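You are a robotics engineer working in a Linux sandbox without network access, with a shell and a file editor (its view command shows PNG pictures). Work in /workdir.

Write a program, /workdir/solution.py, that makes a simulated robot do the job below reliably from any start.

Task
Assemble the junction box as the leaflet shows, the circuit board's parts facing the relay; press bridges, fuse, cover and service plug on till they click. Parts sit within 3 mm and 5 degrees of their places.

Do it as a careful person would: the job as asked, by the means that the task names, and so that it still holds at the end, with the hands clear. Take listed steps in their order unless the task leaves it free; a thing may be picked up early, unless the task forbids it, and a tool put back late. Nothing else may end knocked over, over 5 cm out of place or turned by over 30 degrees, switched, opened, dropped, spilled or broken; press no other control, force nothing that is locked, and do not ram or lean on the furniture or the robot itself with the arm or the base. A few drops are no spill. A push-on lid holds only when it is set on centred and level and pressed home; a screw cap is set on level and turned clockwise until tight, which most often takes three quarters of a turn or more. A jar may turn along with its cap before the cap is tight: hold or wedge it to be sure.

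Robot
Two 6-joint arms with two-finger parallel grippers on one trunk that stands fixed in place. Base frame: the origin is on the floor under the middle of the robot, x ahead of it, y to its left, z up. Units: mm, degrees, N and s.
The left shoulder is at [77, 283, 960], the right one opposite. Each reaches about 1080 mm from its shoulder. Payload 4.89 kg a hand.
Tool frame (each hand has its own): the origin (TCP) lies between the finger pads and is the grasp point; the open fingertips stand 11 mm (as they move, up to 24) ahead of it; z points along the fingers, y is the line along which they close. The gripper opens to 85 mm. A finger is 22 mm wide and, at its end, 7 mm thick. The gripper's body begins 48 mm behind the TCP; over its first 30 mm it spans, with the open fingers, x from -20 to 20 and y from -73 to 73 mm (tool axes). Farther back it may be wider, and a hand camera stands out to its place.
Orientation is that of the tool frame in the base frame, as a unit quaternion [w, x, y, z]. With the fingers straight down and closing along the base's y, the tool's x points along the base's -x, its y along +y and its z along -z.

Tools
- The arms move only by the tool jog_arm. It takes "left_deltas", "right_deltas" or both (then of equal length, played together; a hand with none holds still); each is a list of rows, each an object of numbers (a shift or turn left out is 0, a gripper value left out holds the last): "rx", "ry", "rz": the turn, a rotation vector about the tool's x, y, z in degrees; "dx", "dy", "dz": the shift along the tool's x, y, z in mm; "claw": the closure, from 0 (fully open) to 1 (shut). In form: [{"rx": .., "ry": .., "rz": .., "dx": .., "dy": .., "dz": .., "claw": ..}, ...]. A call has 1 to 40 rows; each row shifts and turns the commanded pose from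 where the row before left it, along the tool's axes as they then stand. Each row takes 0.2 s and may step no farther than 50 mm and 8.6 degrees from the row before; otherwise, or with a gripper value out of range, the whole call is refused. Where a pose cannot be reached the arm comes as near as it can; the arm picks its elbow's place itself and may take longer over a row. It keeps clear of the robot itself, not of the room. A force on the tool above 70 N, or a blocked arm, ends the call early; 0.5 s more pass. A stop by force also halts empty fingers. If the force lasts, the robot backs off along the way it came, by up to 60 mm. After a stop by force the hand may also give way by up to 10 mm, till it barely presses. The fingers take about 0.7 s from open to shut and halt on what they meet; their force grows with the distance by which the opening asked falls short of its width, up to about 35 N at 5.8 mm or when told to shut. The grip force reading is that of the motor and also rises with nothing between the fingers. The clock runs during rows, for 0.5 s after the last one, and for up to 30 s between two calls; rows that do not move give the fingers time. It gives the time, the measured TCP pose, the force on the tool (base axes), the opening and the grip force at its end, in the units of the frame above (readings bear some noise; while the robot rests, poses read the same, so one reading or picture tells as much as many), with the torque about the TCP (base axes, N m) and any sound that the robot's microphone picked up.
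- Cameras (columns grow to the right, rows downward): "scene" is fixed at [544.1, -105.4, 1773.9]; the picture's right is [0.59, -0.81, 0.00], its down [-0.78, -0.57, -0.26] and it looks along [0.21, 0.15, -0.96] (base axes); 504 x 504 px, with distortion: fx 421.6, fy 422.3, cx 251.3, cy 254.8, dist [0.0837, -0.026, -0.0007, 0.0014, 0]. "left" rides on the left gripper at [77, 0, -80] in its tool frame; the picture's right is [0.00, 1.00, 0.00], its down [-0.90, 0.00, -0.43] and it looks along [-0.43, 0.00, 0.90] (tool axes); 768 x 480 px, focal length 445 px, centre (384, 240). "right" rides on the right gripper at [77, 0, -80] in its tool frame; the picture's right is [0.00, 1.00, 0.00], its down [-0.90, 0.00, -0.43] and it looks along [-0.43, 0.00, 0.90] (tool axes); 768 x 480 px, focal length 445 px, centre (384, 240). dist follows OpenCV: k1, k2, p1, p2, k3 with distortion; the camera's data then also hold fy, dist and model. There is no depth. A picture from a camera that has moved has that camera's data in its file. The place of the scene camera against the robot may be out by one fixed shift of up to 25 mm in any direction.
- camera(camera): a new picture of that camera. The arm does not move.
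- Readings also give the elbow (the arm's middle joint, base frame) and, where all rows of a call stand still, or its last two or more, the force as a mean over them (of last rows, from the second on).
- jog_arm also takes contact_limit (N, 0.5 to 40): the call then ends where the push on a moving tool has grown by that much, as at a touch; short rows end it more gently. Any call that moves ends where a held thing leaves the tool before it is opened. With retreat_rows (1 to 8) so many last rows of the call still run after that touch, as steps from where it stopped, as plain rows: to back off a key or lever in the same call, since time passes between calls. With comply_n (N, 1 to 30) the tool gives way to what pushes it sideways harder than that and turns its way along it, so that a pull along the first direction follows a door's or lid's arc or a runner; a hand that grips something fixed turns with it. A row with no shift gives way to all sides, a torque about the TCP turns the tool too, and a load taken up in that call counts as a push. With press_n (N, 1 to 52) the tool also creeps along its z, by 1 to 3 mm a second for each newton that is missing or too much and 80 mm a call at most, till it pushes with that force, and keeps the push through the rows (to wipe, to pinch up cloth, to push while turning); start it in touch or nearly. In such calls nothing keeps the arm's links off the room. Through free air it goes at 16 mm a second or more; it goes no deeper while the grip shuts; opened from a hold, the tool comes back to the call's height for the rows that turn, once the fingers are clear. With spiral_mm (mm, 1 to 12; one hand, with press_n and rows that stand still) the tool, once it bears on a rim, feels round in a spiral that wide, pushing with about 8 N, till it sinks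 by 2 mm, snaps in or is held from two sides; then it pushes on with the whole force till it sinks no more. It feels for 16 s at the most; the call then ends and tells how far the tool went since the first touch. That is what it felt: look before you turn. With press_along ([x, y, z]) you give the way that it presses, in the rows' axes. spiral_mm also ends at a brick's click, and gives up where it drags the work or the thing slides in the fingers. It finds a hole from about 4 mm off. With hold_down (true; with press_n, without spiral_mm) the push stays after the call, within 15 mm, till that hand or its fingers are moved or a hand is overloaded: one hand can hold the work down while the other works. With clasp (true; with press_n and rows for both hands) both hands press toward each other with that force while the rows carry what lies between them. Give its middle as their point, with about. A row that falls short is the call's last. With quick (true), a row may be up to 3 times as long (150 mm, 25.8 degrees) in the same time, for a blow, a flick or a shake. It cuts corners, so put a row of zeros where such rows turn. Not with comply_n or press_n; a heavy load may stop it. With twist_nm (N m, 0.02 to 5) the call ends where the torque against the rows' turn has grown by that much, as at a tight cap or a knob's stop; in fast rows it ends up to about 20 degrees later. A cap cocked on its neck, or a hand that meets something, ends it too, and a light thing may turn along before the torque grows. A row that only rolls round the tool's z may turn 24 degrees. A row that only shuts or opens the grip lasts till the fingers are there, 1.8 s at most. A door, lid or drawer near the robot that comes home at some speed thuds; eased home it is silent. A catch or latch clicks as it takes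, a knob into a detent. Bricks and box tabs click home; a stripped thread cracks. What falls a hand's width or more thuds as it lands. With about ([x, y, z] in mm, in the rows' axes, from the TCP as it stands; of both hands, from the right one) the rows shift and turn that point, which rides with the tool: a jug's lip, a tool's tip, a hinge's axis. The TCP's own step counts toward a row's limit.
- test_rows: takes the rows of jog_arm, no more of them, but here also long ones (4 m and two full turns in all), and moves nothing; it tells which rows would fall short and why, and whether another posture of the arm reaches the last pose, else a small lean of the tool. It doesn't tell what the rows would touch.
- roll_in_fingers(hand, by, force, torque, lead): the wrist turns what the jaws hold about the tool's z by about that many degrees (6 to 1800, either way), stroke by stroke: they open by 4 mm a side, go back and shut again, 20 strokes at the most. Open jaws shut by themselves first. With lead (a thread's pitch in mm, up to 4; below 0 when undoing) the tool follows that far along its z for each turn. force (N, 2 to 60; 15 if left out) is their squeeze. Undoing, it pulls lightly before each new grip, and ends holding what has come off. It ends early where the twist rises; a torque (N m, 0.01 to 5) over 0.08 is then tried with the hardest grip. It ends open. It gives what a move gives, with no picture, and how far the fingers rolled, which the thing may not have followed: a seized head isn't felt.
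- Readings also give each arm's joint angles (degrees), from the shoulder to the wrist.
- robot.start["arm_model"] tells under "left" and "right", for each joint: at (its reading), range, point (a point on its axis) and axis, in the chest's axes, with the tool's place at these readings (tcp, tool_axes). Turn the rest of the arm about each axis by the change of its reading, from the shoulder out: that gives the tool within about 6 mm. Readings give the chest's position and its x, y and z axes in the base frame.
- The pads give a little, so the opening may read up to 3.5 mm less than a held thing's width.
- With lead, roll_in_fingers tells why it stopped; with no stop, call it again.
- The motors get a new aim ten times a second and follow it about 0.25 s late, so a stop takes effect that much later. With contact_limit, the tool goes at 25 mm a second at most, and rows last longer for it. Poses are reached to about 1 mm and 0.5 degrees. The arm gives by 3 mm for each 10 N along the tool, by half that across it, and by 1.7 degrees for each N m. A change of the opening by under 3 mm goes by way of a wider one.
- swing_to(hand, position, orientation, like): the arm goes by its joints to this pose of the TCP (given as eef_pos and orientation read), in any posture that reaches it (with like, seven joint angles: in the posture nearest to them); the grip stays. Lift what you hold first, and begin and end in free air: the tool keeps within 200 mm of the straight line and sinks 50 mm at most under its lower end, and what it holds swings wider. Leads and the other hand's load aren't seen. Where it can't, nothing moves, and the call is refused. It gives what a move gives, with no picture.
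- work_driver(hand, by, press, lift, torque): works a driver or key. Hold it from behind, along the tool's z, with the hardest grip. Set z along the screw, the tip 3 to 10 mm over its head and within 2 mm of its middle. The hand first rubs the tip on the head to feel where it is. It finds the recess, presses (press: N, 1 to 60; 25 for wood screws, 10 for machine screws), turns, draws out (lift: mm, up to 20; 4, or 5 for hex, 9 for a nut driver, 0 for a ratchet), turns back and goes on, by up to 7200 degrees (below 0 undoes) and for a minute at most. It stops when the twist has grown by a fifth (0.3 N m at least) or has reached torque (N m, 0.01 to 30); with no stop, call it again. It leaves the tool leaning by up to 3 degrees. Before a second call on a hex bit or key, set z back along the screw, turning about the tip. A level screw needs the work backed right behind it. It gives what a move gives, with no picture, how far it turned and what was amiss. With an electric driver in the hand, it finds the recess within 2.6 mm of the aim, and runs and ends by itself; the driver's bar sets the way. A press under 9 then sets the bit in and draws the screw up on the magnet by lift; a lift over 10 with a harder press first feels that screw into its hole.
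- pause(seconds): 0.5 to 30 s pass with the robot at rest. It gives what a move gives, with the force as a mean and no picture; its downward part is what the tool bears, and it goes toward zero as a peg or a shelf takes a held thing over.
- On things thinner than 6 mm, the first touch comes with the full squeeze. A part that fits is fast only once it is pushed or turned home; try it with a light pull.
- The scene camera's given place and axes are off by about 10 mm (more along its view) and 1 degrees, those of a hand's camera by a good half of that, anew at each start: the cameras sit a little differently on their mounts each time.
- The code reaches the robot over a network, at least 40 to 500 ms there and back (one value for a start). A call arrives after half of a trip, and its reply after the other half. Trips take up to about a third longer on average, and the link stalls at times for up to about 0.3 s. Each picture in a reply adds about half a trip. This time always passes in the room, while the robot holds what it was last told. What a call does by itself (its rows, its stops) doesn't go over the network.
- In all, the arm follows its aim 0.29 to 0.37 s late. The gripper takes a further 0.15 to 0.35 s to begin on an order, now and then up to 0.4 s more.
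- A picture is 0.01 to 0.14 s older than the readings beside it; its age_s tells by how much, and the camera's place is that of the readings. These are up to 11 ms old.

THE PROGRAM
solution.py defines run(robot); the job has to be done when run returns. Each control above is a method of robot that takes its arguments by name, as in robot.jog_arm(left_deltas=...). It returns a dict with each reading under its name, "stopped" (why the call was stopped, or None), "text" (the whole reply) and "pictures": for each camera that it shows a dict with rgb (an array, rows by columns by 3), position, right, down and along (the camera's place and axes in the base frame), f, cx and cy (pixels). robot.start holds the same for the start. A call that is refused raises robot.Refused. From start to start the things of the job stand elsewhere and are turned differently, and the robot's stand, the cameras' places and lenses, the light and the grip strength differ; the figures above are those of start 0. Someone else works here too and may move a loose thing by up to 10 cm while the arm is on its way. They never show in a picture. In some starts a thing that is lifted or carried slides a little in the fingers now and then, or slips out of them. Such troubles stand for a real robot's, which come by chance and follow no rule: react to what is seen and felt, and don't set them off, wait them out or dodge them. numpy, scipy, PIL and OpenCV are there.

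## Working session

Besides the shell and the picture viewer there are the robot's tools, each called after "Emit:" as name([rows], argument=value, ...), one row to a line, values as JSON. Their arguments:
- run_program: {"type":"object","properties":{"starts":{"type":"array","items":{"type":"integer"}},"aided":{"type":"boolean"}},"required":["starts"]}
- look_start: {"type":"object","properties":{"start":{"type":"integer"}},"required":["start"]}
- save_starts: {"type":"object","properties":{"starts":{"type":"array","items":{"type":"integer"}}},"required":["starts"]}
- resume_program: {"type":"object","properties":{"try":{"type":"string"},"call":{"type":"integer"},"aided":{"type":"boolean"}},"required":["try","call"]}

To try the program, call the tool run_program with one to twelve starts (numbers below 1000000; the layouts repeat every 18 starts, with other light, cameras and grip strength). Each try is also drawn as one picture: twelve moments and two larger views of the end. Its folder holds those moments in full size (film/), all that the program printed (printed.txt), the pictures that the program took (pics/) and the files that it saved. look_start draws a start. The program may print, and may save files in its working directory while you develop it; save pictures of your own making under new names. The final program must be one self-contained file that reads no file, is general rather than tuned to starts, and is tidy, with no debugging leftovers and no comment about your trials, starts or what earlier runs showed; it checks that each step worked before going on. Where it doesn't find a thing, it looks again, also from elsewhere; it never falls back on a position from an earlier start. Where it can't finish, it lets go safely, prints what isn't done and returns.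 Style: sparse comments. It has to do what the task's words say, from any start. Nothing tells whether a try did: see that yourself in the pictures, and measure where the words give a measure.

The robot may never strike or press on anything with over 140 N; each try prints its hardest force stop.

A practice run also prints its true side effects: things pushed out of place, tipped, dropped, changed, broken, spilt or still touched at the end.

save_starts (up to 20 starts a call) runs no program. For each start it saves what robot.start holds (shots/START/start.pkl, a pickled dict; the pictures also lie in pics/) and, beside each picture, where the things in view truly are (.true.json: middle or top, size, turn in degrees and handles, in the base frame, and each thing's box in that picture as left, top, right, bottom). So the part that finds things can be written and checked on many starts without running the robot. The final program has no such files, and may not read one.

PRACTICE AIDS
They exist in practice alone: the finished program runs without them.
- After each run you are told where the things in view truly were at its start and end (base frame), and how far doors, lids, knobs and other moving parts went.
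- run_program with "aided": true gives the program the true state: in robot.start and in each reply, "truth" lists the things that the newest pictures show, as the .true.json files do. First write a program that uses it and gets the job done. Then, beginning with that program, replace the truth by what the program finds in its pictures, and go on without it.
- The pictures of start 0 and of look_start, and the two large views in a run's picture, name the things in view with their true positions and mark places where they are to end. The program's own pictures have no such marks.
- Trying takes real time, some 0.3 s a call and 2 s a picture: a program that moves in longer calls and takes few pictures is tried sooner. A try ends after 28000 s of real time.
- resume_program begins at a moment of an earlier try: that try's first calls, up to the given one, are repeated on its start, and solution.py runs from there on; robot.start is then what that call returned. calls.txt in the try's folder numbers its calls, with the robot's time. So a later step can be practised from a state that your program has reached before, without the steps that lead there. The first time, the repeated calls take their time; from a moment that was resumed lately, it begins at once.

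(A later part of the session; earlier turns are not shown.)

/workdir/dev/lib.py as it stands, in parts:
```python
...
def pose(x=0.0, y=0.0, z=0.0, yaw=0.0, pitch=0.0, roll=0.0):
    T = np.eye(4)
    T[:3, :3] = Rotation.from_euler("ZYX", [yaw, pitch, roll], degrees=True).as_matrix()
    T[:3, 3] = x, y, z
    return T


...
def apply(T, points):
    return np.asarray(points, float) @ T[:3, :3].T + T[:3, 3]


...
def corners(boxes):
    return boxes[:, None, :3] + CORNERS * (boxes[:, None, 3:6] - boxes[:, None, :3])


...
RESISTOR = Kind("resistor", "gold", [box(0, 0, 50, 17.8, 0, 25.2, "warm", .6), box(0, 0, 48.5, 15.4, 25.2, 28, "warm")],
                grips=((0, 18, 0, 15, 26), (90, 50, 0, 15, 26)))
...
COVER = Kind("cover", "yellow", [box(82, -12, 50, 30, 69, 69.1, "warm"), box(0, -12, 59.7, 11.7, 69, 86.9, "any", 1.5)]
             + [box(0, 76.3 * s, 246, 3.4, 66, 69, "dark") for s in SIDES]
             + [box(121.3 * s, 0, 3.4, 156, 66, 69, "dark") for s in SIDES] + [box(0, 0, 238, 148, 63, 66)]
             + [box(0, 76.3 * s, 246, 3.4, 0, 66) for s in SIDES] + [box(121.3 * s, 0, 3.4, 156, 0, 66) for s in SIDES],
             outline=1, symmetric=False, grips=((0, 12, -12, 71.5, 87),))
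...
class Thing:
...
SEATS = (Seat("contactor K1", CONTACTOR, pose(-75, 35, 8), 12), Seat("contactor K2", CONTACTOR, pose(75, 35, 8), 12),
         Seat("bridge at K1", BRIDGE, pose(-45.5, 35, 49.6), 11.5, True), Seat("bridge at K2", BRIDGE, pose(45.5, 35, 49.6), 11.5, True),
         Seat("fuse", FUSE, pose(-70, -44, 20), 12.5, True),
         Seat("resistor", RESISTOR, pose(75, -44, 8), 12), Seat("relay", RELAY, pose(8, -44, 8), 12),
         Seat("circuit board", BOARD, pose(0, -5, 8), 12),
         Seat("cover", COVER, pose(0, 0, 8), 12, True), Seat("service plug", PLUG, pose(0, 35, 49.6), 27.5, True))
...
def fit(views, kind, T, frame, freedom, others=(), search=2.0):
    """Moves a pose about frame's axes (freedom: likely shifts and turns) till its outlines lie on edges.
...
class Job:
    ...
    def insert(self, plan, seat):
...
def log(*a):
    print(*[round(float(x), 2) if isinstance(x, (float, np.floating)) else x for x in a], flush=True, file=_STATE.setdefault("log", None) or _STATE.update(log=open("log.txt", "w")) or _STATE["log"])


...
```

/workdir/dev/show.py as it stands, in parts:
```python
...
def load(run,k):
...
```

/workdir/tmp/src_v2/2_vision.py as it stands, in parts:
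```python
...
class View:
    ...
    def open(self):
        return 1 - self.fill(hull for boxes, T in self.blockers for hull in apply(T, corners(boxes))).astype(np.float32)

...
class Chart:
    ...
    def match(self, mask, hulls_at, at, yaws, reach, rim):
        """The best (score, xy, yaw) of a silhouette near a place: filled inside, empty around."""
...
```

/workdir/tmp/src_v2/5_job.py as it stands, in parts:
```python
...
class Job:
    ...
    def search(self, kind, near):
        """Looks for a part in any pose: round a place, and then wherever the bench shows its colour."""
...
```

```bash
cd /workdir && for r in 026 027 030 033 034 035 036 037; do for d in runs/${r}_start*; do awk -v d=$d '/^[a-z].* grip /{n=$0} /   hold /{ if ($2+0>=2 || $2+0<=-2) print d, substr(n,1,30), $0}' $d/log.txt; done; done | cut -c1-220; cat dev/debug.py 2>/dev/null | head -120; ls dev
```

```text
runs/026_start10 fuse right grip 0 direct [ 670    hold 5.0 0.68 [0.14] TRUE [-0.3  0.2 -5.8] tilt 1
runs/026_start10 fuse right grip 0 direct [ 670    hold -2.0 0.7 [0.69] TRUE [ 0.1 -0.1 -0.7] tilt 1
runs/026_start10 cover left grip 0 direct [681.    hold 6.0 0.84 [0.11] TRUE [-0.4 -0.4 -7.2] tilt 0
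runs/026_start11 contactor K1 right grip 0 dire    hold -5.0 0.42 [0.] TRUE [ -0.9  -1.  -32.6] tilt 0
runs/026_start11 cover left grip 0 direct [724.    hold 4.0 0.82 [0.34] TRUE [-0.3 -0.4 -4.7] tilt 0
runs/026_start4 contactor K2 left grip 0 direc    hold 6.5 0.94 [0.19] TRUE [ 0.9  0.8 -5.4] tilt 0
runs/026_start4 bridge at K1 left grip 0 direc    hold 2.0 0.86 [0.13] TRUE [ 0.1 -0.2 -1.5] tilt 0
runs/026_start4 bridge at K2 right grip 8 dire    hold 2.5 0.33 [0.02] TRUE [ 0.8  1.1 -2.8] tilt 0
runs/026_start4 fuse left grip 66 staged [794.    hold 2.0 0.5 [0.32] TRUE [ 2.5 -1.9 -0.6] tilt 3
runs/026_start4 circuit board left grip 0 dire    hold 10.0 0.39 [0.2] TRUE [0.  0.1 3.7] tilt 0
runs/026_start6 circuit board left grip 0 dire    hold 8.0 0.34 [0.32] TRUE [ 1.  -0.2  1.2] tilt 3
runs/026_start6 circuit board left grip 0 dire    hold 8.0 0.31 [0.24] TRUE [0.1 0.3 1. ] tilt 1
runs/026_start9 contactor K2 right grip 0 dire    hold 27.5 0.28 [0.01] TRUE [  3.3  -0.1 -28.4] tilt 0
runs/026_start9 circuit board left grip 0 dire    hold -5.5 0.38 [0.37] TRUE [-0.7 -1.   2.6] tilt 4
runs/026_start9 service plug left grip 0 direc    hold 6.5 0.62 [0.03] TRUE [ 0.1 -1.2 -7.4] tilt 3
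runs/027_start14 contactor K1 right grip 24 sta    hold 22.0 0.47 [0.46] TRUE [ 0.3 -0.1 -0.9] tilt 0
runs/027_start15 contactor K2 right grip 0 dire    hold 20.5 0.84 [0.07] TRUE [ -1.3   0.5 -21.9] tilt 0
runs/027_start15 contactor K2 right grip 0 dire    hold 11.5 0.93 [0.07] TRUE [ -0.4   0.3 -11.9] tilt 1
runs/027_start15 circuit board left grip 0 dire    hold 4.5 0.85 [0.25] TRUE [-0.5 -0.5 -4.7] tilt 1
runs/027_start16 circuit board left grip 0 dire    hold -2.5 0.18 [0.15] TRUE [ 0.2 -0.1  1.1] tilt 3
runs/027_start16 circuit board left grip 0 dire    hold -3.0 0.07 [0.06] TRUE [ 0.6 -0.3  0.9] tilt 1
runs/027_start16 circuit board right grip 0 dir    hold -2.0 0.52 [0.49] TRUE [ 1.  -0.1  2.6] tilt 1
runs/027_start26 contactor K2 right grip 8 dire    hold 3.5 0.89 [0.02] TRUE [ 0.4 -0.2 -5.1] tilt 2
runs/027_start26 fuse right grip 0 direct [ 726    hold 4.0 0.82 [0.04] TRUE [-1.7 -2.2 -4.6] tilt 1
runs/030_start101 relay right grip 0 direct [583    hold 2.5 0.79 [0.01] TRUE [ 0.2 -0.8 -3.3] tilt 0
runs/030_start105 contactor K1 right grip 0 dire    hold 5.0 0.85 [0.06] TRUE [ 0.3 -0.4 -5.2] tilt 0
runs/030_start105 bridge at K1 right grip 0 dire    hold 2.5 0.72 [0.09] TRUE [ 1.1  0.2 -2.3] tilt 0
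runs/030_start106 relay right grip 0 direct [ 76    hold 4.0 0.72 [0.] TRUE [-1.2  0.1 -4.6] tilt 1
runs/030_start106 circuit board left grip 0 dire    hold -5.0 0.45 [0.44] TRUE [ 0.3 -0.5 -0.1] tilt 4
runs/030_start108 circuit board left grip 0 dire    hold 15.0 0.59 [0.45] TRUE [ 0.1 -0.1 -0.4] tilt 3
runs/030_start111 bridge at K1 left grip 0 direc    hold 3.5 0.87 [0.06] TRUE [-0.9 -0.3 -3.9] tilt 0
runs/033_start216 relay right grip 8 direct [ 86    hold 24.0 0.81 [0.4] TRUE [-0.7 -0.1 -0.5] tilt 0
runs/033_start216 circuit board left grip 0 dire    hold -2.0 0.29 [0.26] TRUE [-1.4 -0.3  1.3] tilt 4
runs/033_start220 contactor K2 left grip 0 direc    hold 26.5 0.71 [0.] TRUE [  1.    0.3 -26. ] tilt 0
runs/033_start220 bridge at K1 left grip 0 direc    hold 2.0 0.92 [0.03] TRUE [-1.1 -0.8 -2.5] tilt 0
runs/033_start220 bridge at K2 right grip 8 dire    hold 3.0 0.39 [0.08] TRUE [-0.3 -1.8 -2. ] tilt 1
runs/033_start220 resistor right grip 0 direct [    hold 3.5 0.67 [0.02] TRUE [-0.4 -1.2 -2.5] tilt 0
runs/033_start225 fuse left grip 0 direct [621.5    hold 18.0 0.72 [0.1] TRUE [  0.4   0.5 -18.6] tilt 0
runs/033_start225 cover left grip 0 direct [ 659    hold 3.0 0.88 [0.23] TRUE [ 0.3 -0.3 -2.9] tilt 0
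runs/033_start225 service plug left grip 0 direc    hold 3.0 0.96 [0.06] TRUE [ 0.9  0.1 -3.4] tilt 0
runs/034_start226 relay right grip 0 direct [ 63    hold 11.0 0.93 [0.] TRUE [ -0.2  -0.3 -10.9] tilt 0
runs/034_start226 cover left grip 0 direct [681.    hold 5.0 0.75 [0.08] TRUE [ 0.6 -0.1 -4.5] tilt 1
runs/034_start230 contactor K1 left grip 0 direc    hold -2.5 0.44 [0.34] TRUE [ -2.8  -2.4 -33.7] tilt 0
runs/034_start233 fuse right grip 0 direct [ 708    hold 2.5 0.79 [0.76] TRUE [ 1.1  0.3 -0.5] tilt 0
runs/034_start233 fuse right grip 0 direct [ 708    hold 2.5 0.8 [0.72] TRUE [ 1.4  0.5 -0.4] tilt 0
runs/034_start233 fuse right grip 0 direct [ 708    hold 2.5 0.89 [0.67] TRUE [ 1.   0.4 -0.2] tilt 0
runs/035_start233 fuse right grip 0 direct [ 708    hold 2.5 0.79 [0.73] TRUE [ 0.5  0.4 -0.3] tilt 0
runs/036_start300 bridge at K2 right grip 0 dire    hold 13.0 0.9 [0.34] TRUE [ -0.1  -0.2 -13.3] tilt 0
runs/036_start300 bridge at K2 right grip 0 dire    hold 2.5 0.75 [0.15] TRUE [-0.6  0.5 -2.7] tilt 1
runs/036_start300 fuse left grip 16 direct [916.    hold 2.5 0.63 [0.14] TRUE [-0.3 -0.6 -2.4] tilt 1
runs/036_start300 circuit board left grip 0 dire    hold 5.0 0.9 [0.18] TRUE [ 0.3  0.2 -4.8] tilt 1
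runs/036_start300 circuit board left grip 0 dire    hold -4.0 0.83 [0.24] TRUE [-0.1 -1.1  1.3] tilt 7
runs/036_start300 circuit board left grip 0 dire    hold -3.5 0.73 [0.22] TRUE [ 0.2 -2.1 -1.4] tilt 11
runs/036_start300 circuit board left grip 0 dire    hold 9.5 0.64 [0.47] TRUE [  0.7  -1.9 -10.5] tilt 10
runs/036_start300 circuit board left grip 0 dire    hold 9.0 0.68 [0.57] TRUE [  0.6  -1.9 -10.7] tilt 11
runs/036_start300 circuit board left grip 0 dire    hold 11.5 0.61 [0.14] TRUE [  0.1  -2.3 -12.7] tilt 10
runs/036_start303 contactor K1 right grip 0 dire    hold 24.5 0.5 [0.05] TRUE [  4.1   2.6 -32.4] tilt 12
runs/036_start303 bridge at K1 right grip 0 dire    hold 2.5 0.97 [0.02] TRUE [ 0.1 -0.2 -3.3] tilt 1
runs/036_start305 contactor K2 right grip 0 dire    hold 2.0 0.9 [0.24] TRUE [-0.5  0.3 -3.1] tilt 0
runs/036_start307 cover left grip 0 direct [743.    hold 2.5 0.88 [0.11] TRUE [ 1.   0.3 -2.7] tilt 0
runs/036_start307 service plug left grip 0 direc    hold 3.5 0.84 [0.06] TRUE [ 0.3 -0.3 -3.5] tilt 1
runs/036_start311 contactor K1 left grip 0 direc    hold 4.0 0.57 [0.03] TRUE [-0.8  0.6 -4.1] tilt 1
runs/037_start306 relay right grip 8 direct [ 86    hold 27.5 0.8 [0.75] TRUE [-0.6  0.7 -1.4] tilt 0
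runs/037_start306 circuit board left grip 0 dire    hold -2.5 0.52 [0.52] TRUE [-0.4 -0.5  1.2] tilt 3
runs/037_start306 circuit board left grip 0 dire    hold -4.5 0.21 [0.18] TRUE [-0.5  0.2  1.2] tilt 0
runs/037_start308 resistor right grip 0 direct [    hold 3.0 0.42 [0.33] TRUE [-0.5 -0.2 -0.9] tilt 0
runs/037_start308 circuit board left grip 0 dire    hold 3.0 0.7 [0.51] TRUE [ 0.3 -0.2  1.2] tilt 4
runs/037_start308 circuit board left grip 0 dire    hold 5.5 0.64 [0.35] TRUE [0.2 0.3 1.5] tilt 0
runs/037_start308 service plug left grip 0 direc    hold 2.5 0.94 [0.07] TRUE [-0.6 -0.2 -3.9] tilt 0
runs/037_start312 circuit board left grip 0 dire    hold 2.5 0.58 [0.46] TRUE [ 0.5  0.3 -2. ] tilt 0
runs/037_start312 cover left grip 0 direct [624.    hold 6.5 0.65 [0.02] TRUE [-0.2 -0.3 -6.9] tilt 0
runs/037_start314 resistor right grip 0 direct [    hold 2.5 0.7 [0.03] TRUE [-0.8  0.5 -2.1] tilt 0
runs/037_start314 cover left grip 0 direct [ 774    hold 2.5 0.84 [0.15] TRUE [ 0.5 -0.7 -2.6] tilt 0
runs/037_start315 contactor K1 right grip 0 dire    hold 26.0 0.88 [0.] TRUE [ -0.3  -0.3 -25.8] tilt 0
runs/037_start315 circuit board left grip 0 dire    hold 9.0 0.53 [0.41] TRUE [-0.5 -0.8 -0.2] tilt 2
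runs/037_start315 circuit board left grip 0 dire    hold 8.0 0.4 [0.31] TRUE [ 0.  -0.   0.5] tilt 1
runs/037_start316 fuse right grip 0 direct [ 667    hold 2.0 0.72 [0.5] TRUE [-0.1 -0.  -3.6] tilt 1
runs/037_start316 service plug right grip 0 dire    hold 4.5 0.82 [0.04] TRUE [-0.2 -0.2 -5.2] tilt 1
runs/037_start317 resistor right grip 0 direct [    hold 2.5 0.67 [0.09] TRUE [-1.9 -0.2 -2.8] tilt 0
runs/037_start318 bridge at K1 right grip 0 dire    hold 3.0 0.92 [0.02] TRUE [-0.4 -0.5 -3.9] tilt 0
runs/037_start318 resistor right grip 0 direct [    hold 9.5 0.68 [0.] TRUE [-0.2 -1.6 -7.7] tilt 6
runs/037_start318 resistor right grip 0 direct [    hold 8.5 0.68 [0.02] TRUE [-0.  -3.3  1. ] tilt 13
runs/037_start320 relay right grip 8 direct [ 83    hold 25.5 0.84 [0.37] TRUE [-1.5 -0.3 -1.1] tilt 0
ba.py
build.py
cases.py
chaos.py
col.py
crop.py
crops.py
devlib.py
e1.py
e2.py
e3.py
e4.py
ed.py
ends.py
explib.py
geo.py
geo2.py
lg.sh
lg2.sh
lib.py
mk_hold.py
mont.py
names.py
off.py
ortho.py
resume.py
show.py
sum.py
t_faces.py
t_find.py
t_fit.py
t_hand.py
t_hand2.py
t_hold.py
t_hold2.py
t_hunt.py
t_lean.py
t_letters.py
t_plan.py
t_pts.py
t_route.py
t_scene.py
t_stray.py
t_synth.py
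```

```bash
cd /workdir && cat dev/devlib.py && sed -n 1,135p src/4_plan.py && nproc
```

```text
import pickle as _pk, time as _time
_STATE = {"n": 0, "meta": [], "robot": None, "truth": {}}
np.set_printoptions(suppress=True, linewidth=200, precision=2)


def log(*a):
    print(*[round(float(x), 2) if isinstance(x, (float, np.floating)) else x for x in a], flush=True, file=_STATE.setdefault("log", None) or _STATE.update(log=open("log.txt", "w")) or _STATE["log"])


def brief(T):
    return np.r_[T[:3, 3], Rotation.from_matrix(T[:3, :3]).as_euler("ZYX", degrees=True)].round(1)


def log_things(bench):
    for t in bench.things:
        log("   thing", t.kind.name, brief(t.T), t.score)


def keep(arm, view):
    job = _STATE.get("job")
    _STATE["meta"].append(dict(side=arm.side, given=view.given, mount=arm.mount, tool=view.tool, gap=arm.gap, focal=view.focal,
                               held=arm.load and (arm.load.kind.name, arm.load.T), clock=arm.readings["clock"],
                               floor=job and job.bench.floor,
                               truth=_STATE["truth"], things=job and [(t.kind.name, t.T, t.score) for t in job.bench.things]))
    log(f"      [look {len(_STATE['meta']) - 1} at {arm.readings['clock']}]")
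    _pk.dump(_STATE["meta"], open("meta.pkl", "wb"))


def _truth(kind):
    tr = _STATE["truth"]
    tr = tr["things"] if isinstance(tr, dict) else tr
    return [t for t in tr if kind.name in t["name"] and "holder" not in t["name"]]


def truth_of(kind, near=None):
    c = _truth(kind)
    if near is not None and c:
        t = min(c, key=lambda t: norm(near - t["centre"]))
        return f"TRUE {(t['centre'] - near).round(1)} tilt {t['tilt']}"
    return "TRUE " + str([(t["centre"], t["yaw"], t["tilt"]) for t in c])


def truth_held(arm):
    return truth_of(arm.load.kind, apply(arm.view().tool @ arm.load.T, arm.load.kind.middle))


Arm.force = property(lambda self: np.array(self.readings[self.side + "_ft_force"]))


_KINDS = {k.name: k for k in (CONTACTOR, BRIDGE, FUSE, RESISTOR, RELAY, BOARD, PLUG, COVER, BASE, HOLDER, EMPTY_HOLDER, LEAFLET)}


def checkpoint(job, name):
    b = job.bench
    pack = lambda t: (t.kind.name, t.T, t.score, t.blur)
    if any(a.load for a in job.arms):
        return
    _STATE.setdefault("checks", []).append(dict(
        name=name, clock=job.arms[0].readings["clock"], looks=len(_STATE["meta"]), outline=b.outline, floor=b.floor, base=pack(b.base), loose=[pack(t) for t in b.loose],
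        fitted={s.name: pack(t) for s, t in b.fitted.items()}, out=b.board_is_out, missing=[(k.name, p) for k, p in job.missing],
        arms=[(a.mount, a.camera, a.aim) for a in job.arms], readings={k: v for k, v in job.arms[0].readings.items() if k not in ("pictures", "truth")},
        start={k: v for k, v in _STATE.setdefault("start", job.arms[0].robot.start).items() if k in ("arm_model", "chest position")}))
    _pk.dump(_STATE["checks"], open("checks.pkl", "wb"))


def restore(robot, path, k):
    c = _pk.load(open(path, "rb"))[k]
    pictures = _pk.load(open("/workdir/shots/0/start.pkl", "rb"))["pictures"]
    start = {**c["readings"], **robot.start, **c["start"], "pictures": pictures}

    class Proxy:
        def __getattr__(self, name):
            return start if name == "start" else getattr(robot, name)
    job = Job(Proxy())
    b = job.bench
    unpack = lambda t: Thing(_KINDS[t[0]], *t[1:])
    b.floor, b.base, b.loose, b.board_is_out = c["floor"], unpack(c["base"]), [unpack(t) for t in c["loose"]], c["out"]
    b.fitted = {s: unpack(c["fitted"][s.name]) for s in SEATS if s.name in c["fitted"]}
    b.outline = c.get('outline', np.array([[510., -570], [1185, -570], [1185, 670], [510, 670]]))
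    job.missing = [(_KINDS[n], p) for n, p in c["missing"]]
    for a, (a.mount, a.camera, a.aim) in zip(job.arms, c["arms"]):
        pass
    return job


# ---------------------------------------------------------------- what stands on the bench

SMALL = (CONTACTOR, BRIDGE, FUSE, RESISTOR, RELAY, PLUG, HOLDER)
REACH = np.array([330.0, -750.0]), np.array([1200.0, 750.0])
BENCH_GUESS = 740.0


def between(balls, others):
    """The room between each of many balls and a set of others."""
    return (cdist(balls[:, :3], others[:, :3]) - others[:, 3]).min(1) - balls[:, 3]


class Bench:
    """The things seen so far, and the room that they leave."""

    def __init__(self):
        self.floor = BENCH_GUESS
        self.outline = None     # corners of its top, anticlockwise
        self.base = None
        self.loose = []
        self.fitted = {}        # seat: the Thing in it
        self.board_is_out = False

    @property
    def things(self):
        return [thing for thing in (self.base, *self.fitted.values(), *self.loose) if thing]

    def move_base(self, T):
        for thing in self.fitted.values():
            thing.T = T @ inv(self.base.T) @ thing.T
        self.base.T = T

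    def shapes(self, but=()):
        """What can hide other things; the cover is clear."""
        return [(thing.kind.boxes, thing.T) for thing in self.things if thing not in but and thing.kind is not COVER]

    def all_of(self, kind):
        return sorted((thing for thing in self.loose if thing.kind is kind), key=lambda thing: -thing.score)

    def inland(self, points):
        """How far points lie inside the bench's edge."""
        inward = unit(np.roll(self.outline, -1, 0) - self.outline)[:, ::-1] * [-1, 1]
        return ((points[..., None, :2] - self.outline) * inward).sum(-1).min(-1)

    def stands(self, thing):
        return thing.T[2, 2] > 0.9999 and abs(thing.T[2, 3] - self.floor) < 1

    def gaps(self, balls, but=()):
        """The room between each ball and the things, as far as that is small."""
        centres, radii = balls[:, :3], balls[:, 3]
        gaps = np.full(len(balls), np.inf)
        for thing in self.things:
            if thing not in but:
                points = apply(thing.T, thing.kind.points)
                near = np.flatnonzero(centres[:, 2] - radii < points[:, 2].max() + 35)
                for k in (0, 1):
                    near = near[abs(centres[near, k] - thing.middle[k]) - radii[near] < abs(points[:, k] - thing.middle[k]).max() + 35]
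                if len(near):
                    gaps[near] = np.minimum(gaps[near], distance(thing.kind.boxes, apply(inv(thing.T), centres[near])) - thing.blur)
        return gaps - radii

    def rooms(self, arm, poses, gap=None, but=()):
        """For each pose of an arm, the least room between it and anything else."""
        balls = arm.body(poses, gap).reshape(-1, 4)
        gaps = np.minimum(self.gaps(balls, but), balls[:, 2] - balls[:, 3] - self.floor)
        if arm.partner.load:
            gaps = np.minimum(gaps, between(balls, arm.partner.body([arm.partner.aim], arm.partner.gap)[0]))
        return gaps.reshape(len(poses), -1).min(1)

    def wanted(self):
        """The kinds that still have to be somewhere on the bench, once for each part."""
        return [HOLDER if seat.kind is BOARD and not self.board_is_out else seat.kind for seat in SEATS if seat not in self.fitted]

    def has_all(self, kind):
        return sum(thing.score > 0.7 for thing in self.all_of(kind)) >= self.wanted().count(kind)

    def refresh(self, views, near, span):
        """Follows standing things that may have been nudged."""
        for thing in self.loose:
            if self.stands(thing) and thing.kind is not LEAFLET and norm(thing.middle[:2] - near) < span:
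                T, share = fit(views, thing.kind, thing.T, thing.T, [4, 4, 0, 0, 0, 3], self.shapes([thing]))
                thing.T = T if share > 0.55 else thing.T

    def note(self, view, seen, kinds, low, high):
        """Takes in what a picture shows, and doubts what it should show but does not."""
        for old in [thing for thing in self.loose if thing.kind in kinds and self.stands(thing)]:
            again = [new for new in seen if new.kind is old.kind and norm(new.middle - old.middle) < min(old.kind.radius, 30)]
            if again:
                new = again[0]
                seen.remove(new)
                if new.score > old.score - 0.15:
                    flip = new.kind.symmetric and apart(old.T, new.T)[1] > 90
                    old.T = new.T @ pose(yaw=180 * flip)
                old.score = max(old.score, new.score)
            elif ((low + 40 < old.middle[:2]) & (old.middle[:2] < high - 40)).all() \
                    and view.sees(apply(old.T, old.kind.points), 12, self.shapes([old])).all():
                old.score -= 0.25
        self.loose = [thing for thing in self.loose if thing.score > 0.3] + seen
        for kind in kinds:
            for thing in self.all_of(kind)[self.wanted().count(kind):]:
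                if thing.score < 0.7:
                    self.loose.remove(thing)

    def note_large(self, view):
        """Notes the leaflet and the cover; gives what looks like the base."""
        leaflets = self.all_of(LEAFLET) + spot_leaflet(view, self.floor, *REACH)
        self.loose = [thing for thing in self.loose if thing.kind is not LEAFLET] + sorted(leaflets, key=lambda thing: -thing.score)[:1]
        hidden = [hull for thing in self.all_of(LEAFLET) for hull in hulls(thing, 10)]
        if COVER in self.wanted():
            self.note(view, spot_cover(view, self.floor, *REACH, hidden), [COVER], *REACH)
        return spot_base(view, self.floor, *REACH, hidden)

    def note_small(self, view, low, high):
        kinds = [kind for kind in SMALL if kind in self.wanted()]
        hidden = [hull for thing in self.things if thing.kind not in SMALL or not self.stands(thing) for hull in hulls(thing, 3)]
        seen = spot_parts(view, kinds, self.floor, low, high, hidden)
        self.note(view, [thing for thing in seen if self.inland(thing.middle) > -10], kinds, low, high)

    def note_near(self, view, at):
        if COVER in self.wanted() and all(map(self.stands, self.all_of(COVER))):
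            self.note(view, spot_cover(view, self.floor, at - 320, at + 320), [COVER], at - 320, at + 320)
        self.note_small(view, at - 190, at + 190)


# ---------------------------------------------------------------- ways through the room

def route(bench, arm, goal):
    """Waypoints to the goal that keep clear of things and within reach; a load is carried low and over the bench."""
    start, margin = arm.aim, 18.0 if arm.load else 30.0
    low, high = sorted((start[2, 3], goal[2, 3]))
    tightest = bench.rooms(arm, [start, goal]).min()

    def tolls(poses):
2
```

```bash
cd /workdir && cat > dev/t_seat0.py <<'E'
import glob,re,numpy as np,collections
rows=collections.defaultdict(list)
for r in (30,33,34,35,36,37):
    for d in glob.glob(f'/workdir/runs/{r:03d}_start*'):
        prev=''
        for l in open(d+'/log.txt'):
            if m:=re.search(r'seated (.*?) \[(.*?)\] ([\d.]+) TRUE \[(.*)\] tilt (\d+)',l):
                own=prev.strip().startswith('base')
                rows[m[1].split(' at')[0].split(' K')[0],own].append(float(m[3]))
            prev=l
for k in sorted(rows):
    a=np.array(rows[k]); print(k,len(a),np.percentile(a,[0,2,5,10,25,50,75]).round(2),'<.4',(a<=.4).sum())
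E
python3 dev/t_seat0.py
```

```text
('bridge', False) 100 [0.   0.6  0.63 0.7  0.75 0.86 0.94] <.4 1
('bridge', True) 94 [0.5  0.5  0.53 0.58 0.65 0.88 0.98] <.4 0
('circuit board', False) 1 [0.31 0.31 0.31 0.31 0.31 0.31 0.31] <.4 1
('circuit board', True) 103 [0.15 0.25 0.62 0.65 0.74 0.77 0.81] <.4 3
('contactor', False) 100 [0.1  0.93 0.94 0.95 0.97 0.98 1.  ] <.4 1
('contactor', True) 94 [0.6  0.65 0.8  0.86 0.9  0.94 0.96] <.4 0
('cover', True) 47 [0.8  0.83 0.84 0.84 0.86 0.89 0.92] <.4 0
('fuse', False) 50 [0.67 0.69 0.69 0.7  0.74 0.78 0.81] <.4 0
('fuse', True) 47 [0.68 0.69 0.7  0.71 0.74 0.78 0.83] <.4 0
('relay', False) 50 [0.5  0.51 0.58 0.67 0.72 0.82 0.91] <.4 0
('relay', True) 48 [0.38 0.42 0.5  0.5  0.52 0.6  0.73] <.4 1
('resistor', False) 50 [0.   0.1  0.8  0.82 0.85 0.9  0.94] <.4 2
('resistor', True) 50 [0.38 0.39 0.56 0.58 0.63 0.85 0.92] <.4 2
('service plug', True) 46 [0.66 0.81 0.84 0.95 1.   1.   1.  ] <.4 0
```

```bash
cd /workdir && python3 dev/build.py lib && cat > dev/mk_seat.py <<'E'
"""collects the views of each seat check"""
import glob,re,pickle
cases=[]
for r in (30,33,34,35,36,37):
    for d in sorted(glob.glob(f'/workdir/runs/{r:03d}_start*')):
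        run=f"{r}.{d.split('start')[1]}"; look=None; own={}; audit=[]; step=None
        for l in open(d+'/log.txt'):
            if m:=re.search(r'\[look (\d+)',l): look=int(m[1])
            if m:=re.match(r'(\S.*?) (left|right) grip',l): step=m[1]
            if m:=re.search(r'seated (.*?) \[(.*?)\] ([\d.]+) TRUE \[(.*)\] tilt (\d+)',l):
                bad=max(abs(float(x)) for x in m[4].split())>2.8 or int(m[5])>4
                cases.append(dict(run=run,look=look,seat=m[1],share=float(m[3]),bad=bad,step=step))
pickle.dump(cases,open('/workdir/tmp/seat_cases.pkl','wb'))
print(len(cases),[ (c['run'],c['look'],c['seat'],c['share']) for c in cases if c['bad']])
import collections
print(collections.Counter(len({c['look'] for c in cases if c['run']==run and c['step']=='circuit board'}) for run in {c['run'] for c in cases}))
E
python3 dev/mk_seat.py; sed -n 520,718p src/2_vision.py
```

```text
2220 lines
880 [('36.300', 85, 'circuit board', 0.16), ('36.300', 86, 'circuit board', 0.15), ('36.300', 87, 'circuit board', 0.24), ('37.318', 64, 'resistor', 0.39), ('37.318', 65, 'resistor', 0.67), ('37.318', 81, 'resistor', 0.1), ('37.318', 82, 'resistor', 0.38), ('37.318', 83, 'resistor', 0.64)]
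Counter({2: 44, 4: 1, 6: 1, 5: 1})

    def detail(picture):
        return (picture - gaussian_filter(picture, 40 if kind is BRIDGE else 2)).ravel()

    inks = np.array([detail(inked(lines, x + dx, z + dz)) for dx, dz in product(np.arange(-1.5, 1.6, 0.5), repeat=2)])
    twins = T, T @ pose(z=height, roll=180)
    scores = np.array([0.02 * twin[2, 2] for twin in twins])
    for (k, twin), view, side in product(enumerate(twins), views, SIDES):
        points = apply(twin, np.dstack([-side * x, 0 * x + side * width, z]))
        facing = unit(view.eye - points[0, 0]) @ twin[:3, 1] * side
        if facing > 0.2 and (seen := view.sees(points.reshape(-1, 3), others=others)).mean() > 0.8:
            shade = detail(np.log(view.sample(view.rgb, view.project(points)[0]) + 4) @ hue)
            scores[k] += facing ** 2 * np.corrcoef(shade[seen], inks[:, seen])[0, 1:].max()
    log("   way up", scores)  #D
    return twins[scores.argmax()]


# ---------------------------------------------------------------- parts that lie anyhow

def make_out_cover(views, others):
    """The cover in any attitude, from the corners of its label and then from its rim."""
    label, centre, quads = np.array([[-25.0, -15, 0], [-25, 15, 0], [25, 15, 0], [25, -15, 0]]), pose(82, -12, 69), []
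    for view in views:
        mask = cv2.morphologyEx(np.uint8(view.mask("yellow")), cv2.MORPH_OPEN, np.ones((2, 2), np.uint8))
        for hull in map(cv2.convexHull, cv2.findContours(mask, cv2.RETR_EXTERNAL, cv2.CHAIN_APPROX_SIMPLE)[0]):
            quad = cv2.approxPolyDP(hull, 0.04 * cv2.arcLength(hull, True), True)[:, 0] - 0.5
            if len(quad) == 4 and cv2.contourArea(hull) > 500:
                quads.append((view, quad))

    def misses(x, T):
        due = [view.project(apply(T @ screw(x), label))[0] for view, _ in quads]
        return np.ravel([quad - pixels[cdist(quad, pixels).argmin(1)] for (_, quad), pixels in zip(quads, due)])

    poses, found = [], []
    for (view, quad), first in product(quads, range(2)):
        rays = (np.roll(quad, first, 0) - view.centre) / view.focal
        _, turn, shift = cv2.solvePnP(label, rays, np.eye(3), None, flags=cv2.SOLVEPNP_SQPNP)
        T = view.T @ screw(np.r_[shift.ravel(), np.degrees(turn.ravel())])
        result = least_squares(misses, np.zeros(6), args=[T], loss="cauchy", f_scale=3)
        poses.append((result.cost, T @ screw(result.x) @ pose(roll=180 * (T[2, 2] < 0))))
    for (_, T), turn in product(sorted(poses, key=lambda option: option[0])[:2], (0, 180)):
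        T = T @ pose(yaw=turn) @ inv(centre)
        for freedom in (1.5, 0.6, 0.3):
            T, share = fit(views, COVER, T, T @ centre, [freedom] * 6, others)
        found.append(Thing(COVER, T, share))
        log("      maybe", brief(T), share)  #D
    return max((thing for thing in found if thing.score > 0.4), key=lambda thing: thing.score, default=None)


def strays(view, kind, floor, known):
    """Two pictures, above 0 where the body and the light marks of a stray part may be, below where they are not."""
    scale = view.focal / (view.eye[2] - floor)
    mask, grey, light = view.mask(kind.colour), view.mask("black"), view.tones[..., 2]
    around, weight = (cv2.GaussianBlur(image * np.maximum(grey, 0.05), (0, 0), 14 * scale) for image in (light, 1))
    contrast = np.clip((light - around / weight) / 0.5, -1, 1)
    body = 1.6 * mask - 0.6
    if kind in (CONTACTOR, FUSE):
        # The room beyond the bench is as grey as these, and so are the base and glare on the cover, where only contrast tells.
        beyond = cv2.morphologyEx(cv2.medianBlur(grey, 5), cv2.MORPH_OPEN, np.ones((int(90 * scale),) * 2, np.uint8))
        base, cover = (view.fill(hull for thing in known if thing.kind is large for hull in hulls(thing, 2)) for large in (BASE, COVER))
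        if kind is CONTACTOR:
            # Its glossy faces can be as light as the base, but are then warmer.
            warmth = cv2.GaussianBlur(view.tones[..., 0] - view.tones[..., 1], (0, 0), 1.5)
            warmth -= np.median(warmth[mask * base > 0]) if (mask * base).any() else 0
            telling = np.minimum(np.clip((warmth - 0.02) / 0.06, 0, 1) - contrast - 0.1, 1)
        else:
            telling = np.clip(2.5 * contrast - 0.6, -0.6, 1)
        body = np.where(mask * (base + cover * (light > -0.2)) > 0, telling,
                        body - mask * cv2.dilate(beyond, np.ones((int(40 * scale),) * 2, np.uint8)))
    signs = np.dstack([body, np.where(grey > 0, contrast, -0.6)]).astype(np.float32)
    for thing in known:
        for hull in hulls(thing, 1.5)[2 * (thing.kind is BASE):] if thing.kind is not COVER else ():
            covered = view.fill([hull]) > 0
            if covered.any() and mask[covered].mean() > 0.4:
                signs[covered & (mask > 0)] = 0
    return signs * view.open[..., None]


def relief(floor, low, high, known):
    """How high the known things stand between two corners, by the millimetre; all are drawn a little slim."""
    layers = [(hull[:, 2].max(), hull[:, 2].max(), hull) for thing in known for hull in hulls(thing)]
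    layers += [(floor + 20, floor + 8, apply(thing.T @ seat.T, corners(seat.kind.boxes)[0])) for thing in known for seat in SEATS
               if thing.kind is BASE and not seat.clicks]
    heights = np.full(np.int32(high - low)[::-1], floor, np.float32)
    for _, height, hull in sorted(layers, key=lambda layer: layer[0]):
        cv2.fillConvexPoly(heights, cv2.convexHull(np.int32(hull[:, :2] - low)), height)
    return cv2.erode(heights, np.ones((5, 5), np.uint8))


class Hunt:
    """The search for a part in any pose between two corners."""

    def __init__(self, views, kind, bench, low, high):
        floor, known = bench.floor, bench.things
        self.views, self.kind, self.known = views, kind, known
        self.signs = [strays(view, kind, floor, known) for view in views]
        self.corner, self.relief = low - 200, relief(floor, low - 200, high + 200, known)
        self.middle = kind.patches[0].mean(0)
        cell = max(3.5, np.max(high - low) / 200)
        grid = np.stack(np.meshgrid(*(np.arange(a, b, cell) for a, b in zip([*low, floor + 1], [*high, floor + 150]))), -1)
        rows = grid.reshape(len(grid), -1, 3)
        votes = sum(view.sample(cv2.GaussianBlur(signs[..., 0], (0, 0), cell / 3 * view.focal / (view.eye[2] - floor)),
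                                view.project(rows)[0]) for view, signs in zip(views, self.signs))
        free = (self.depths(rows) < 0) * (bench.inland(grid[:, :, 0]) > -10).repeat(grid.shape[2], 1)
        votes = (np.maximum(votes - 0.8, 0) * free).reshape(grid.shape[:3])
        mass = gaussian_filter(votes, np.sort(np.ptp(kind.patches[0], axis=0))[1] / 3 / cell, mode="constant").max(2)
        self.places, self.mass = grid[:, :, 0].reshape(-1, 3), mass.ravel()
        for base in (thing for thing in known if thing.kind is BASE and kind is CONTACTOR):
            self.mass += 0.5 * (distance(BASE.boxes[:1], apply(inv(base.T), self.places)) < 5)

    def rule_out(self, place, radius):
        self.mass[norm(self.places[:, :2] - place[:2], axis=1) < radius] = 0

    def likely_places(self):
        while self.mass.max() > 0.03:
            yield (place := self.places[self.mass.argmax(), :2])
            self.rule_out(place, 130)

    def find(self, guesses):
        """The part, if it shows well enough; where one place proves false, the next is tried."""
        for _ in range(3):
            if self.mass.max() > 0.03:
                thing = self.best(guesses)
                if thing.score > 0.42:
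                    return thing
                self.rule_out(thing.middle, 60)
        return None

    def depths(self, points):
        return self.views[0].sample(self.relief, points[..., :2] - self.corner) - points[..., 2]

    def rate(self, poses, blur):
        """How much of the stray colour each pose covers and how little else, in square millimetres; and its whole area."""
        middles, areas, marks = self.kind.patches
        points, areas = ride(poses, middles), areas @ poses[:, :3, :3].transpose(0, 2, 1)
        total = whole = 0
        for view, signs in zip(self.views, self.signs):
            facing = np.maximum(areas @ unit(view.eye - poses[:, :3, 3])[..., None], 0)[..., 0] * (1 + 2 * marks)
            seen = view.sample(cv2.GaussianBlur(signs, (0, 0), blur), view.project(points)[0])
            total, whole = total + (facing * np.where(marks, seen[..., 1], seen[..., 0])).sum(1), whole + facing.sum(1)
        return total, whole

    def placed(self, turns, middles):
        """Poses that are let down till they touch."""
        poses = np.tile(np.eye(4), (len(turns), 1, 1))
        poses[:, :3, :3], poses[:, :3, 3] = turns, middles - turns @ self.middle
        poses[:, 2, 3] += self.depths(ride(poses, self.kind.skin)).max(1)
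        return poses

    def wobble(self, T):
        """By how much the part's middle would sink if it tipped."""
        tips = np.vstack([angle * np.eye(3) for angle in (0, 10, -10, 25, -25, 45, -45)])
        turns = T[:3, :3] @ Rotation.from_rotvec(tips, degrees=True).as_matrix()
        heights = ride(self.placed(turns, apply(T, self.middle)), self.middle[None])[:, 0, 2]
        return heights[0] - heights.min()

    def flat(self, T):
        """The nearest pose in which the part lies on a face."""
        axis = T[:3, abs(T[2, :3]).argmax()]
        turn = Rotation.align_vectors([UP], [axis * np.sign(axis[2])])[0].as_matrix() @ T[:3, :3]
        return self.placed(turn[None], apply(T, self.middle))[0]

    def climb(self, poses, spreads, chance):
        for spread in spreads:
            steps = spread * chance.normal(size=(len(poses), 20, 6)) * (chance.random((len(poses), 20, 6)) < np.linspace(0, 1, 20)[:, None])
            turns = Rotation.from_rotvec(2.5 * steps[..., 3:].reshape(-1, 3), degrees=True).as_matrix() @ np.repeat(poses[:, :3, :3], 20, 0)
            tries = self.placed(turns, (ride(poses, self.middle[None]) + steps[..., :3]).reshape(-1, 3))
            poses = tries[self.rate(tries, 1 + spread)[0].reshape(-1, 20).argmax(1) + 20 * np.arange(len(poses))]
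        return poses[np.argsort(-self.rate(poses, 1)[0])]

    def rough_poses(self):
        """Climbs from random poses, and again from each quarter turn of the best, since boxes look alike from all sides."""
        chance, count, quarters = np.random.default_rng(0), 12000, Rotation.create_group("O").as_matrix()
        spreads = np.tile([[0, 0, 1, 1], [.1, .1, 1, 1], [0, 0, 1, 1], [1, 1, 1, 1]], (count // 4, 1))
        turns = Rotation.from_quat(chance.normal(size=(count, 4)) * spreads).as_matrix()
        turns[2::4] = turns[2::4] @ chance.choice(quarters, count // 4)
        poses = self.placed(turns, chance.choice(self.places, count, p=self.mass / self.mass.sum()))
        poses = self.climb(poses[np.argsort(-self.rate(poses, 5)[0])[:70]], np.geomspace(5, 1, 9), chance)[:3]
        poses = self.placed((poses[:, None, :3, :3] @ quarters).reshape(-1, 3, 3), np.repeat(ride(poses, self.middle[None])[:, 0], 24, 0))
        return self.climb(poses, np.geomspace(3, 0.5, 7), chance)

    def best(self, guesses):
        """The likeliest pose, by colour, by edges and by what can bear it."""
        kind, poses, found = self.kind, [], []
        for T in (T for rough in self.rough_poses() for T in (rough, self.flat(rough))):
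            twins = [T, T @ pose(yaw=180)] if kind.symmetric else [T]
            if len(poses) < 12 and all(max(apart(twin, other)) > 12 for twin in twins for other in poses):
                poses.append(T)
        area = self.rate(poses[0][None], 1)[1][0]
        others = [(thing.kind.boxes, thing.T) for thing in self.known if thing.kind is not COVER]
        for k, T in enumerate([*guesses, *poses]):
            for freedom in (2.0, 1.0):
                T, share = fit(self.views, kind, T, T @ pose(*self.middle), freedom * np.repeat([1, 100 / (kind.radius + 10)], 3), others)
            gap = abs(self.depths(ride(T[None], kind.skin)).max())
            unlikely = (np.clip(gap - 1, 0, 5) + np.clip(self.wobble(T) - 0.5, 0, 2)) * (k >= len(guesses))
            cover = self.rate(T[None], 1)[0][0] / area
            found.append(Thing(kind, T, (share + cover) / 2 + max(share - 0.75, 0) - 0.02 * unlikely + 0.04 * T[2, 2]))
            log("      maybe", found[-1].middle.round(1), brief(T)[3:], "share", share, "cover", cover, "gap", gap, "score", found[-1].score)  #D
        return max(found, key=lambda thing: thing.score)
```

```bash
cd /workdir && cat > dev/t_seat.py <<'E'
import sys,pickle,collections,time
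sys.path.insert(0,'/workdir/dev')
import lib
from lib import *
from show import load
lib.log=lambda *a:None
cases=pickle.load(open('/workdir/tmp/seat_cases.pkl','rb'))
def scene(run,k):
    v=load(run,k); nxt=load(run,k+1); base=nxt.things[0]
    things=[Thing(t.kind,base.T@inv(v.things[0].T)@t.T if i==0 or norm(t.T[:2,3]-v.things[0].T[:2,3])<120 else t.T) for i,t in enumerate(v.things)]
    return v,things
out=collections.defaultdict(list)
runs=sorted({c['run'] for c in cases})[int(sys.argv[1])::2]
for run in runs:
    looks=sorted({c['look'] for c in cases if c['run']==run and c['step']=='circuit board'})[-2:]
    if run=='37.318': looks=[81,83]
    sc=[scene(run,k) for k in looks]; things=sc[-1][1]; base=things[0]; views=[s[0] for s in sc]
    for seat in SEATS[:7]:
        part=min((t for t in things if t.kind is seat.kind),key=lambda t:norm(t.T[:3,3]-(base.T@seat.T)[:3,3]))
        others=[(t.kind.boxes,t.T) for t in things if t is not part and t.kind is not COVER]
        top=corners(seat.kind.boxes[:1])[0][1::2]
        L=seat.kind.size[0]
        hyps=[('true',part.T)]
        if not seat.clicks:
            for s in (1,-1): hyps.append(('false',part.T@inv(pose(s*L/2)@pose(s*-1,0,0,0,s*np.degrees(np.arcsin(12/L)))@pose(-s*L/2))))
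        for name,T0 in hyps:
            r=[]
            for vs in ([views[0]],[views[1]],views):
                T,share=fit(vs,seat.kind,T0,T0@pose(z=seat.entry),[.6,.6,.6,.5,.5,.7],others); r+=[share]
            Tw,sw=fit(views,seat.kind,T0,T0@pose(z=seat.kind.boxes[0,5]),[2,2,2,4,4,2],others)
            r+=[sw,norm(apply(Tw,top)-apply(T0,top),axis=1).max()]
            bad=run=='37.318' and seat.kind is RESISTOR
            if bad and name=='true': print(run,np.round(r,2))
            if not bad: out[seat.kind.name,name].append(r)
pickle.dump(dict(out),open(f'/workdir/tmp/seat_out{sys.argv[1]}.pkl','wb'))
E
time (OMP_NUM_THREADS=1 python3 dev/t_seat.py 0 & OMP_NUM_THREADS=1 python3 dev/t_seat.py 1; wait)
cat > dev/t_seat_sum.py <<'E'
import pickle,numpy as np
np.set_printoptions(suppress=True,linewidth=200)
a,b=(pickle.load(open(f'/workdir/tmp/seat_out{k}.pkl','rb')) for k in (0,1))
for k in sorted(a):
    r=np.array(a[k]+b[k]); print(k,len(r))
    for j in range(r.shape[1]): print('    ',j,np.percentile(r[:,j],[0,2,10,50,90,98,100]).round(2))
E
python3 dev/t_seat_sum.py
```

```text
37.318 [ 0.08  0.64  0.46  0.78 10.31]
('bridge', 'true') 94
     0 [0.6  0.65 0.7  0.88 1.   1.   1.  ]
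     1 [0.57 0.62 0.72 0.88 0.98 1.   1.  ]
     2 [0.6  0.64 0.72 0.89 0.98 0.99 1.  ]
     3 [0.64 0.74 0.82 0.94 1.   1.   1.  ]
     4 [0.59 0.6  0.95 1.53 1.88 2.18 2.48]
('contactor', 'false') 188
     0 [0.08 0.09 0.12 0.22 0.33 0.43 0.5 ]
     1 [0.07 0.09 0.13 0.22 0.34 0.4  0.6 ]
     2 [0.1  0.13 0.17 0.24 0.35 0.42 0.49]
     3 [0.25 0.26 0.32 0.44 0.79 0.86 0.95]
     4 [ 1.66  3.04  4.35  6.98 10.47 11.32 12.91]
('contactor', 'true') 94
     0 [0.92 0.93 0.96 0.99 1.   1.   1.  ]
     1 [0.87 0.93 0.95 0.98 1.   1.   1.  ]
     2 [0.91 0.94 0.96 0.99 1.   1.   1.  ]
     3 [0.9  0.93 0.96 0.98 1.   1.   1.  ]
     4 [0.37 0.42 0.54 0.82 1.32 1.7  1.78]
('fuse', 'true') 47
     0 [0.61 0.66 0.71 0.79 0.86 0.87 0.89]
     1 [0.67 0.68 0.7  0.77 0.85 0.9  0.9 ]
     2 [0.72 0.73 0.78 0.83 0.88 0.91 0.92]
     3 [0.72 0.79 0.82 0.88 0.91 0.93 0.97]
     4 [0.66 0.68 1.04 1.7  2.77 3.5  3.84]
('relay', 'false') 94
     0 [0.   0.   0.   0.   0.03 0.07 0.23]
     1 [0.   0.   0.   0.   0.03 0.18 0.29]
     2 [0.   0.   0.   0.   0.03 0.14 0.22]
     3 [0.06 0.1  0.25 0.34 0.45 0.54 0.6 ]
     4 [3.33 3.52 4.73 7.6  8.67 9.04 9.09]
('relay', 'true') 47
     0 [0.4  0.49 0.58 0.83 0.95 1.   1.  ]
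     1 [0.5  0.51 0.66 0.83 0.97 1.   1.  ]
     2 [0.52 0.55 0.71 0.84 0.94 0.97 1.  ]
     3 [0.54 0.56 0.75 0.88 0.97 1.   1.  ]
     4 [0.55 0.61 0.72 1.46 3.49 4.69 5.1 ]
('resistor', 'false') 92
     0 [0.   0.   0.   0.07 0.25 0.44 0.53]
     1 [0.   0.   0.   0.04 0.22 0.35 0.45]
     2 [0.   0.01 0.04 0.15 0.33 0.41 0.47]
     3 [0.53 0.64 0.71 0.86 0.93 0.95 0.98]
     4 [ 4.05  4.75  6.29  8.46  9.32  9.76 11.12]
('resistor', 'true') 46
     0 [0.78 0.79 0.81 0.88 0.96 1.   1.  ]
     1 [0.8  0.81 0.83 0.9  0.95 1.   1.  ]
     2 [0.85 0.85 0.86 0.92 0.98 1.   1.  ]
     3 [0.83 0.85 0.87 0.92 0.99 1.   1.  ]
     4 [0.33 0.63 0.73 1.09 1.5  1.85 1.88]
real	1m31.006s
user	2m51.591s
sys	0m4.643s
```

```bash
cd /workdir && python3 - <<'E'
import pickle,numpy as np
np.set_printoptions(suppress=True,linewidth=200,precision=2)
a,b=(pickle.load(open(f'/workdir/tmp/seat_out{k}.pkl','rb')) for k in (0,1))
for k in sorted(a):
    r=np.array(a[k]+b[k]); d=r[:,3]-r[:,2]
    if k[1]=='true': print(k,np.percentile(d,[50,90,98,100]), 'with dev>3', d[r[:,4]>3])
    else: print(k,r[r[:,2]>0.37][:,2:])
E
python3 dev/show.py 37.320 o $(grep -B1 "hold 25.5" runs/037_start320/log.txt | grep -o "look [0-9]*" | cut -d' ' -f2) 33.216:$(grep -B1 "hold 24.0" runs/033_start216/log.txt | grep -o "look [0-9]*" | cut -d' ' -f2); grep -B14 -A12 "hold 25.5" runs/037_start320/log.txt | cut -c1-150
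```

```text
('bridge', 'true') [0.03 0.13 0.2  0.28] with dev>3 []
('contactor', 'false') [[ 0.38  0.47  2.64]
 [ 0.4   0.54  7.57]
 [ 0.38  0.35  6.63]
 [ 0.38  0.47  8.16]
 [ 0.42  0.67 11.32]
 [ 0.38  0.49  5.87]
 [ 0.39  0.48  3.19]
 [ 0.42  0.58  6.1 ]
 [ 0.38  0.54  9.52]
 [ 0.43  0.63 11.26]
 [ 0.45  0.41  1.66]
 [ 0.49  0.53  7.86]]
('contactor', 'true') [0.   0.   0.01 0.03] with dev>3 []
('fuse', 'true') [0.04 0.1  0.13 0.19] with dev>3 [0.1  0.19 0.01 0.08]
('relay', 'false') []
('relay', 'true') [0.03 0.16 0.25 0.28] with dev>3 [ 0.2   0.11  0.11  0.13  0.23 -0.05]
('resistor', 'false') [[0.47 0.9  4.45]
 [0.42 0.71 4.93]
 [0.37 0.83 8.59]
 [0.41 0.89 7.46]
 [0.37 0.81 7.34]
 [0.4  0.72 5.79]
 [0.38 0.84 8.38]]
('resistor', 'true') [0.   0.04 0.05 0.08] with dev>3 []
   way up [ 0.43 -0.  ]
relay right grip 8 direct [ 839.4  -73.9  741.3 -106.3    0.     0. ]
      [look 93 at 789.4]
   measured [ 839.9  -74.4  741.3 -107.     0.     0. ] share 1.0 moved [-0.  0.  0. -0.  0.  0.]
   measured [ 839.8  -74.2  741.3 -106.6    0.     0. ] share 0.74 moved [-0.2 -0.2  0.   0.4  0.   0. ]
      [look 94 at 796.2]
   measured [ 840.3  -75.   741.3 -106.9    0.     0. ] share 0.9 moved [ 0.6  0.7  0.  -0.3  0.   0. ]
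   measured [ 840.1  -74.4  741.3 -105.9    0.     0. ] share 0.67 moved [0.1 0.3 0.  0.7 0.  0. ]
   gap 24.2 force [ 0.1 -0.5  0.2] off [ 0.5  1.  -0.2  0.1 -0.1  0.1]
      [look 95 at 801.5]
   lifted None 24.2 [-0.1 -0.2 -1. ]
      [look 96 at 804.1]
   hold 1.0 0.78 [0.29] TRUE [-0.9  0.1 -1.1] tilt 0
      [look 97 at 814.7]
   hold 25.5 0.84 [0.37] TRUE [-1.5 -0.3 -1.1] tilt 0
   hover base [0.  0.6 0.  0.1 0.  0. ] 2
   down [-1.4 -0.3 -2.5 -0.2  0.2  0.1] [-0.2 -0.1 -0.3] 24.2  
      [look 98 at 831.0]
   base [ 0.1 -0.5  0.  -0.   0.   0. ] 3
   seated relay [-0.3 -0.2  0.3  0.  -0.   0.1] 0.6 TRUE [-0.5 -0.1 -1.3] tilt 0
      [look 99 at 841.1]
      [look 100 at 847.8]
      [look 101 at 853.4]
   board 0.98 [982.6 379.3 745.3 104.7  -0.   -4. ]
   way round [0. 0. 1. 0.]
circuit board left grip 0 direct [982.6 379.3 745.3 -75.3   0.    4. ]
      [look 102 at 860.6]
```

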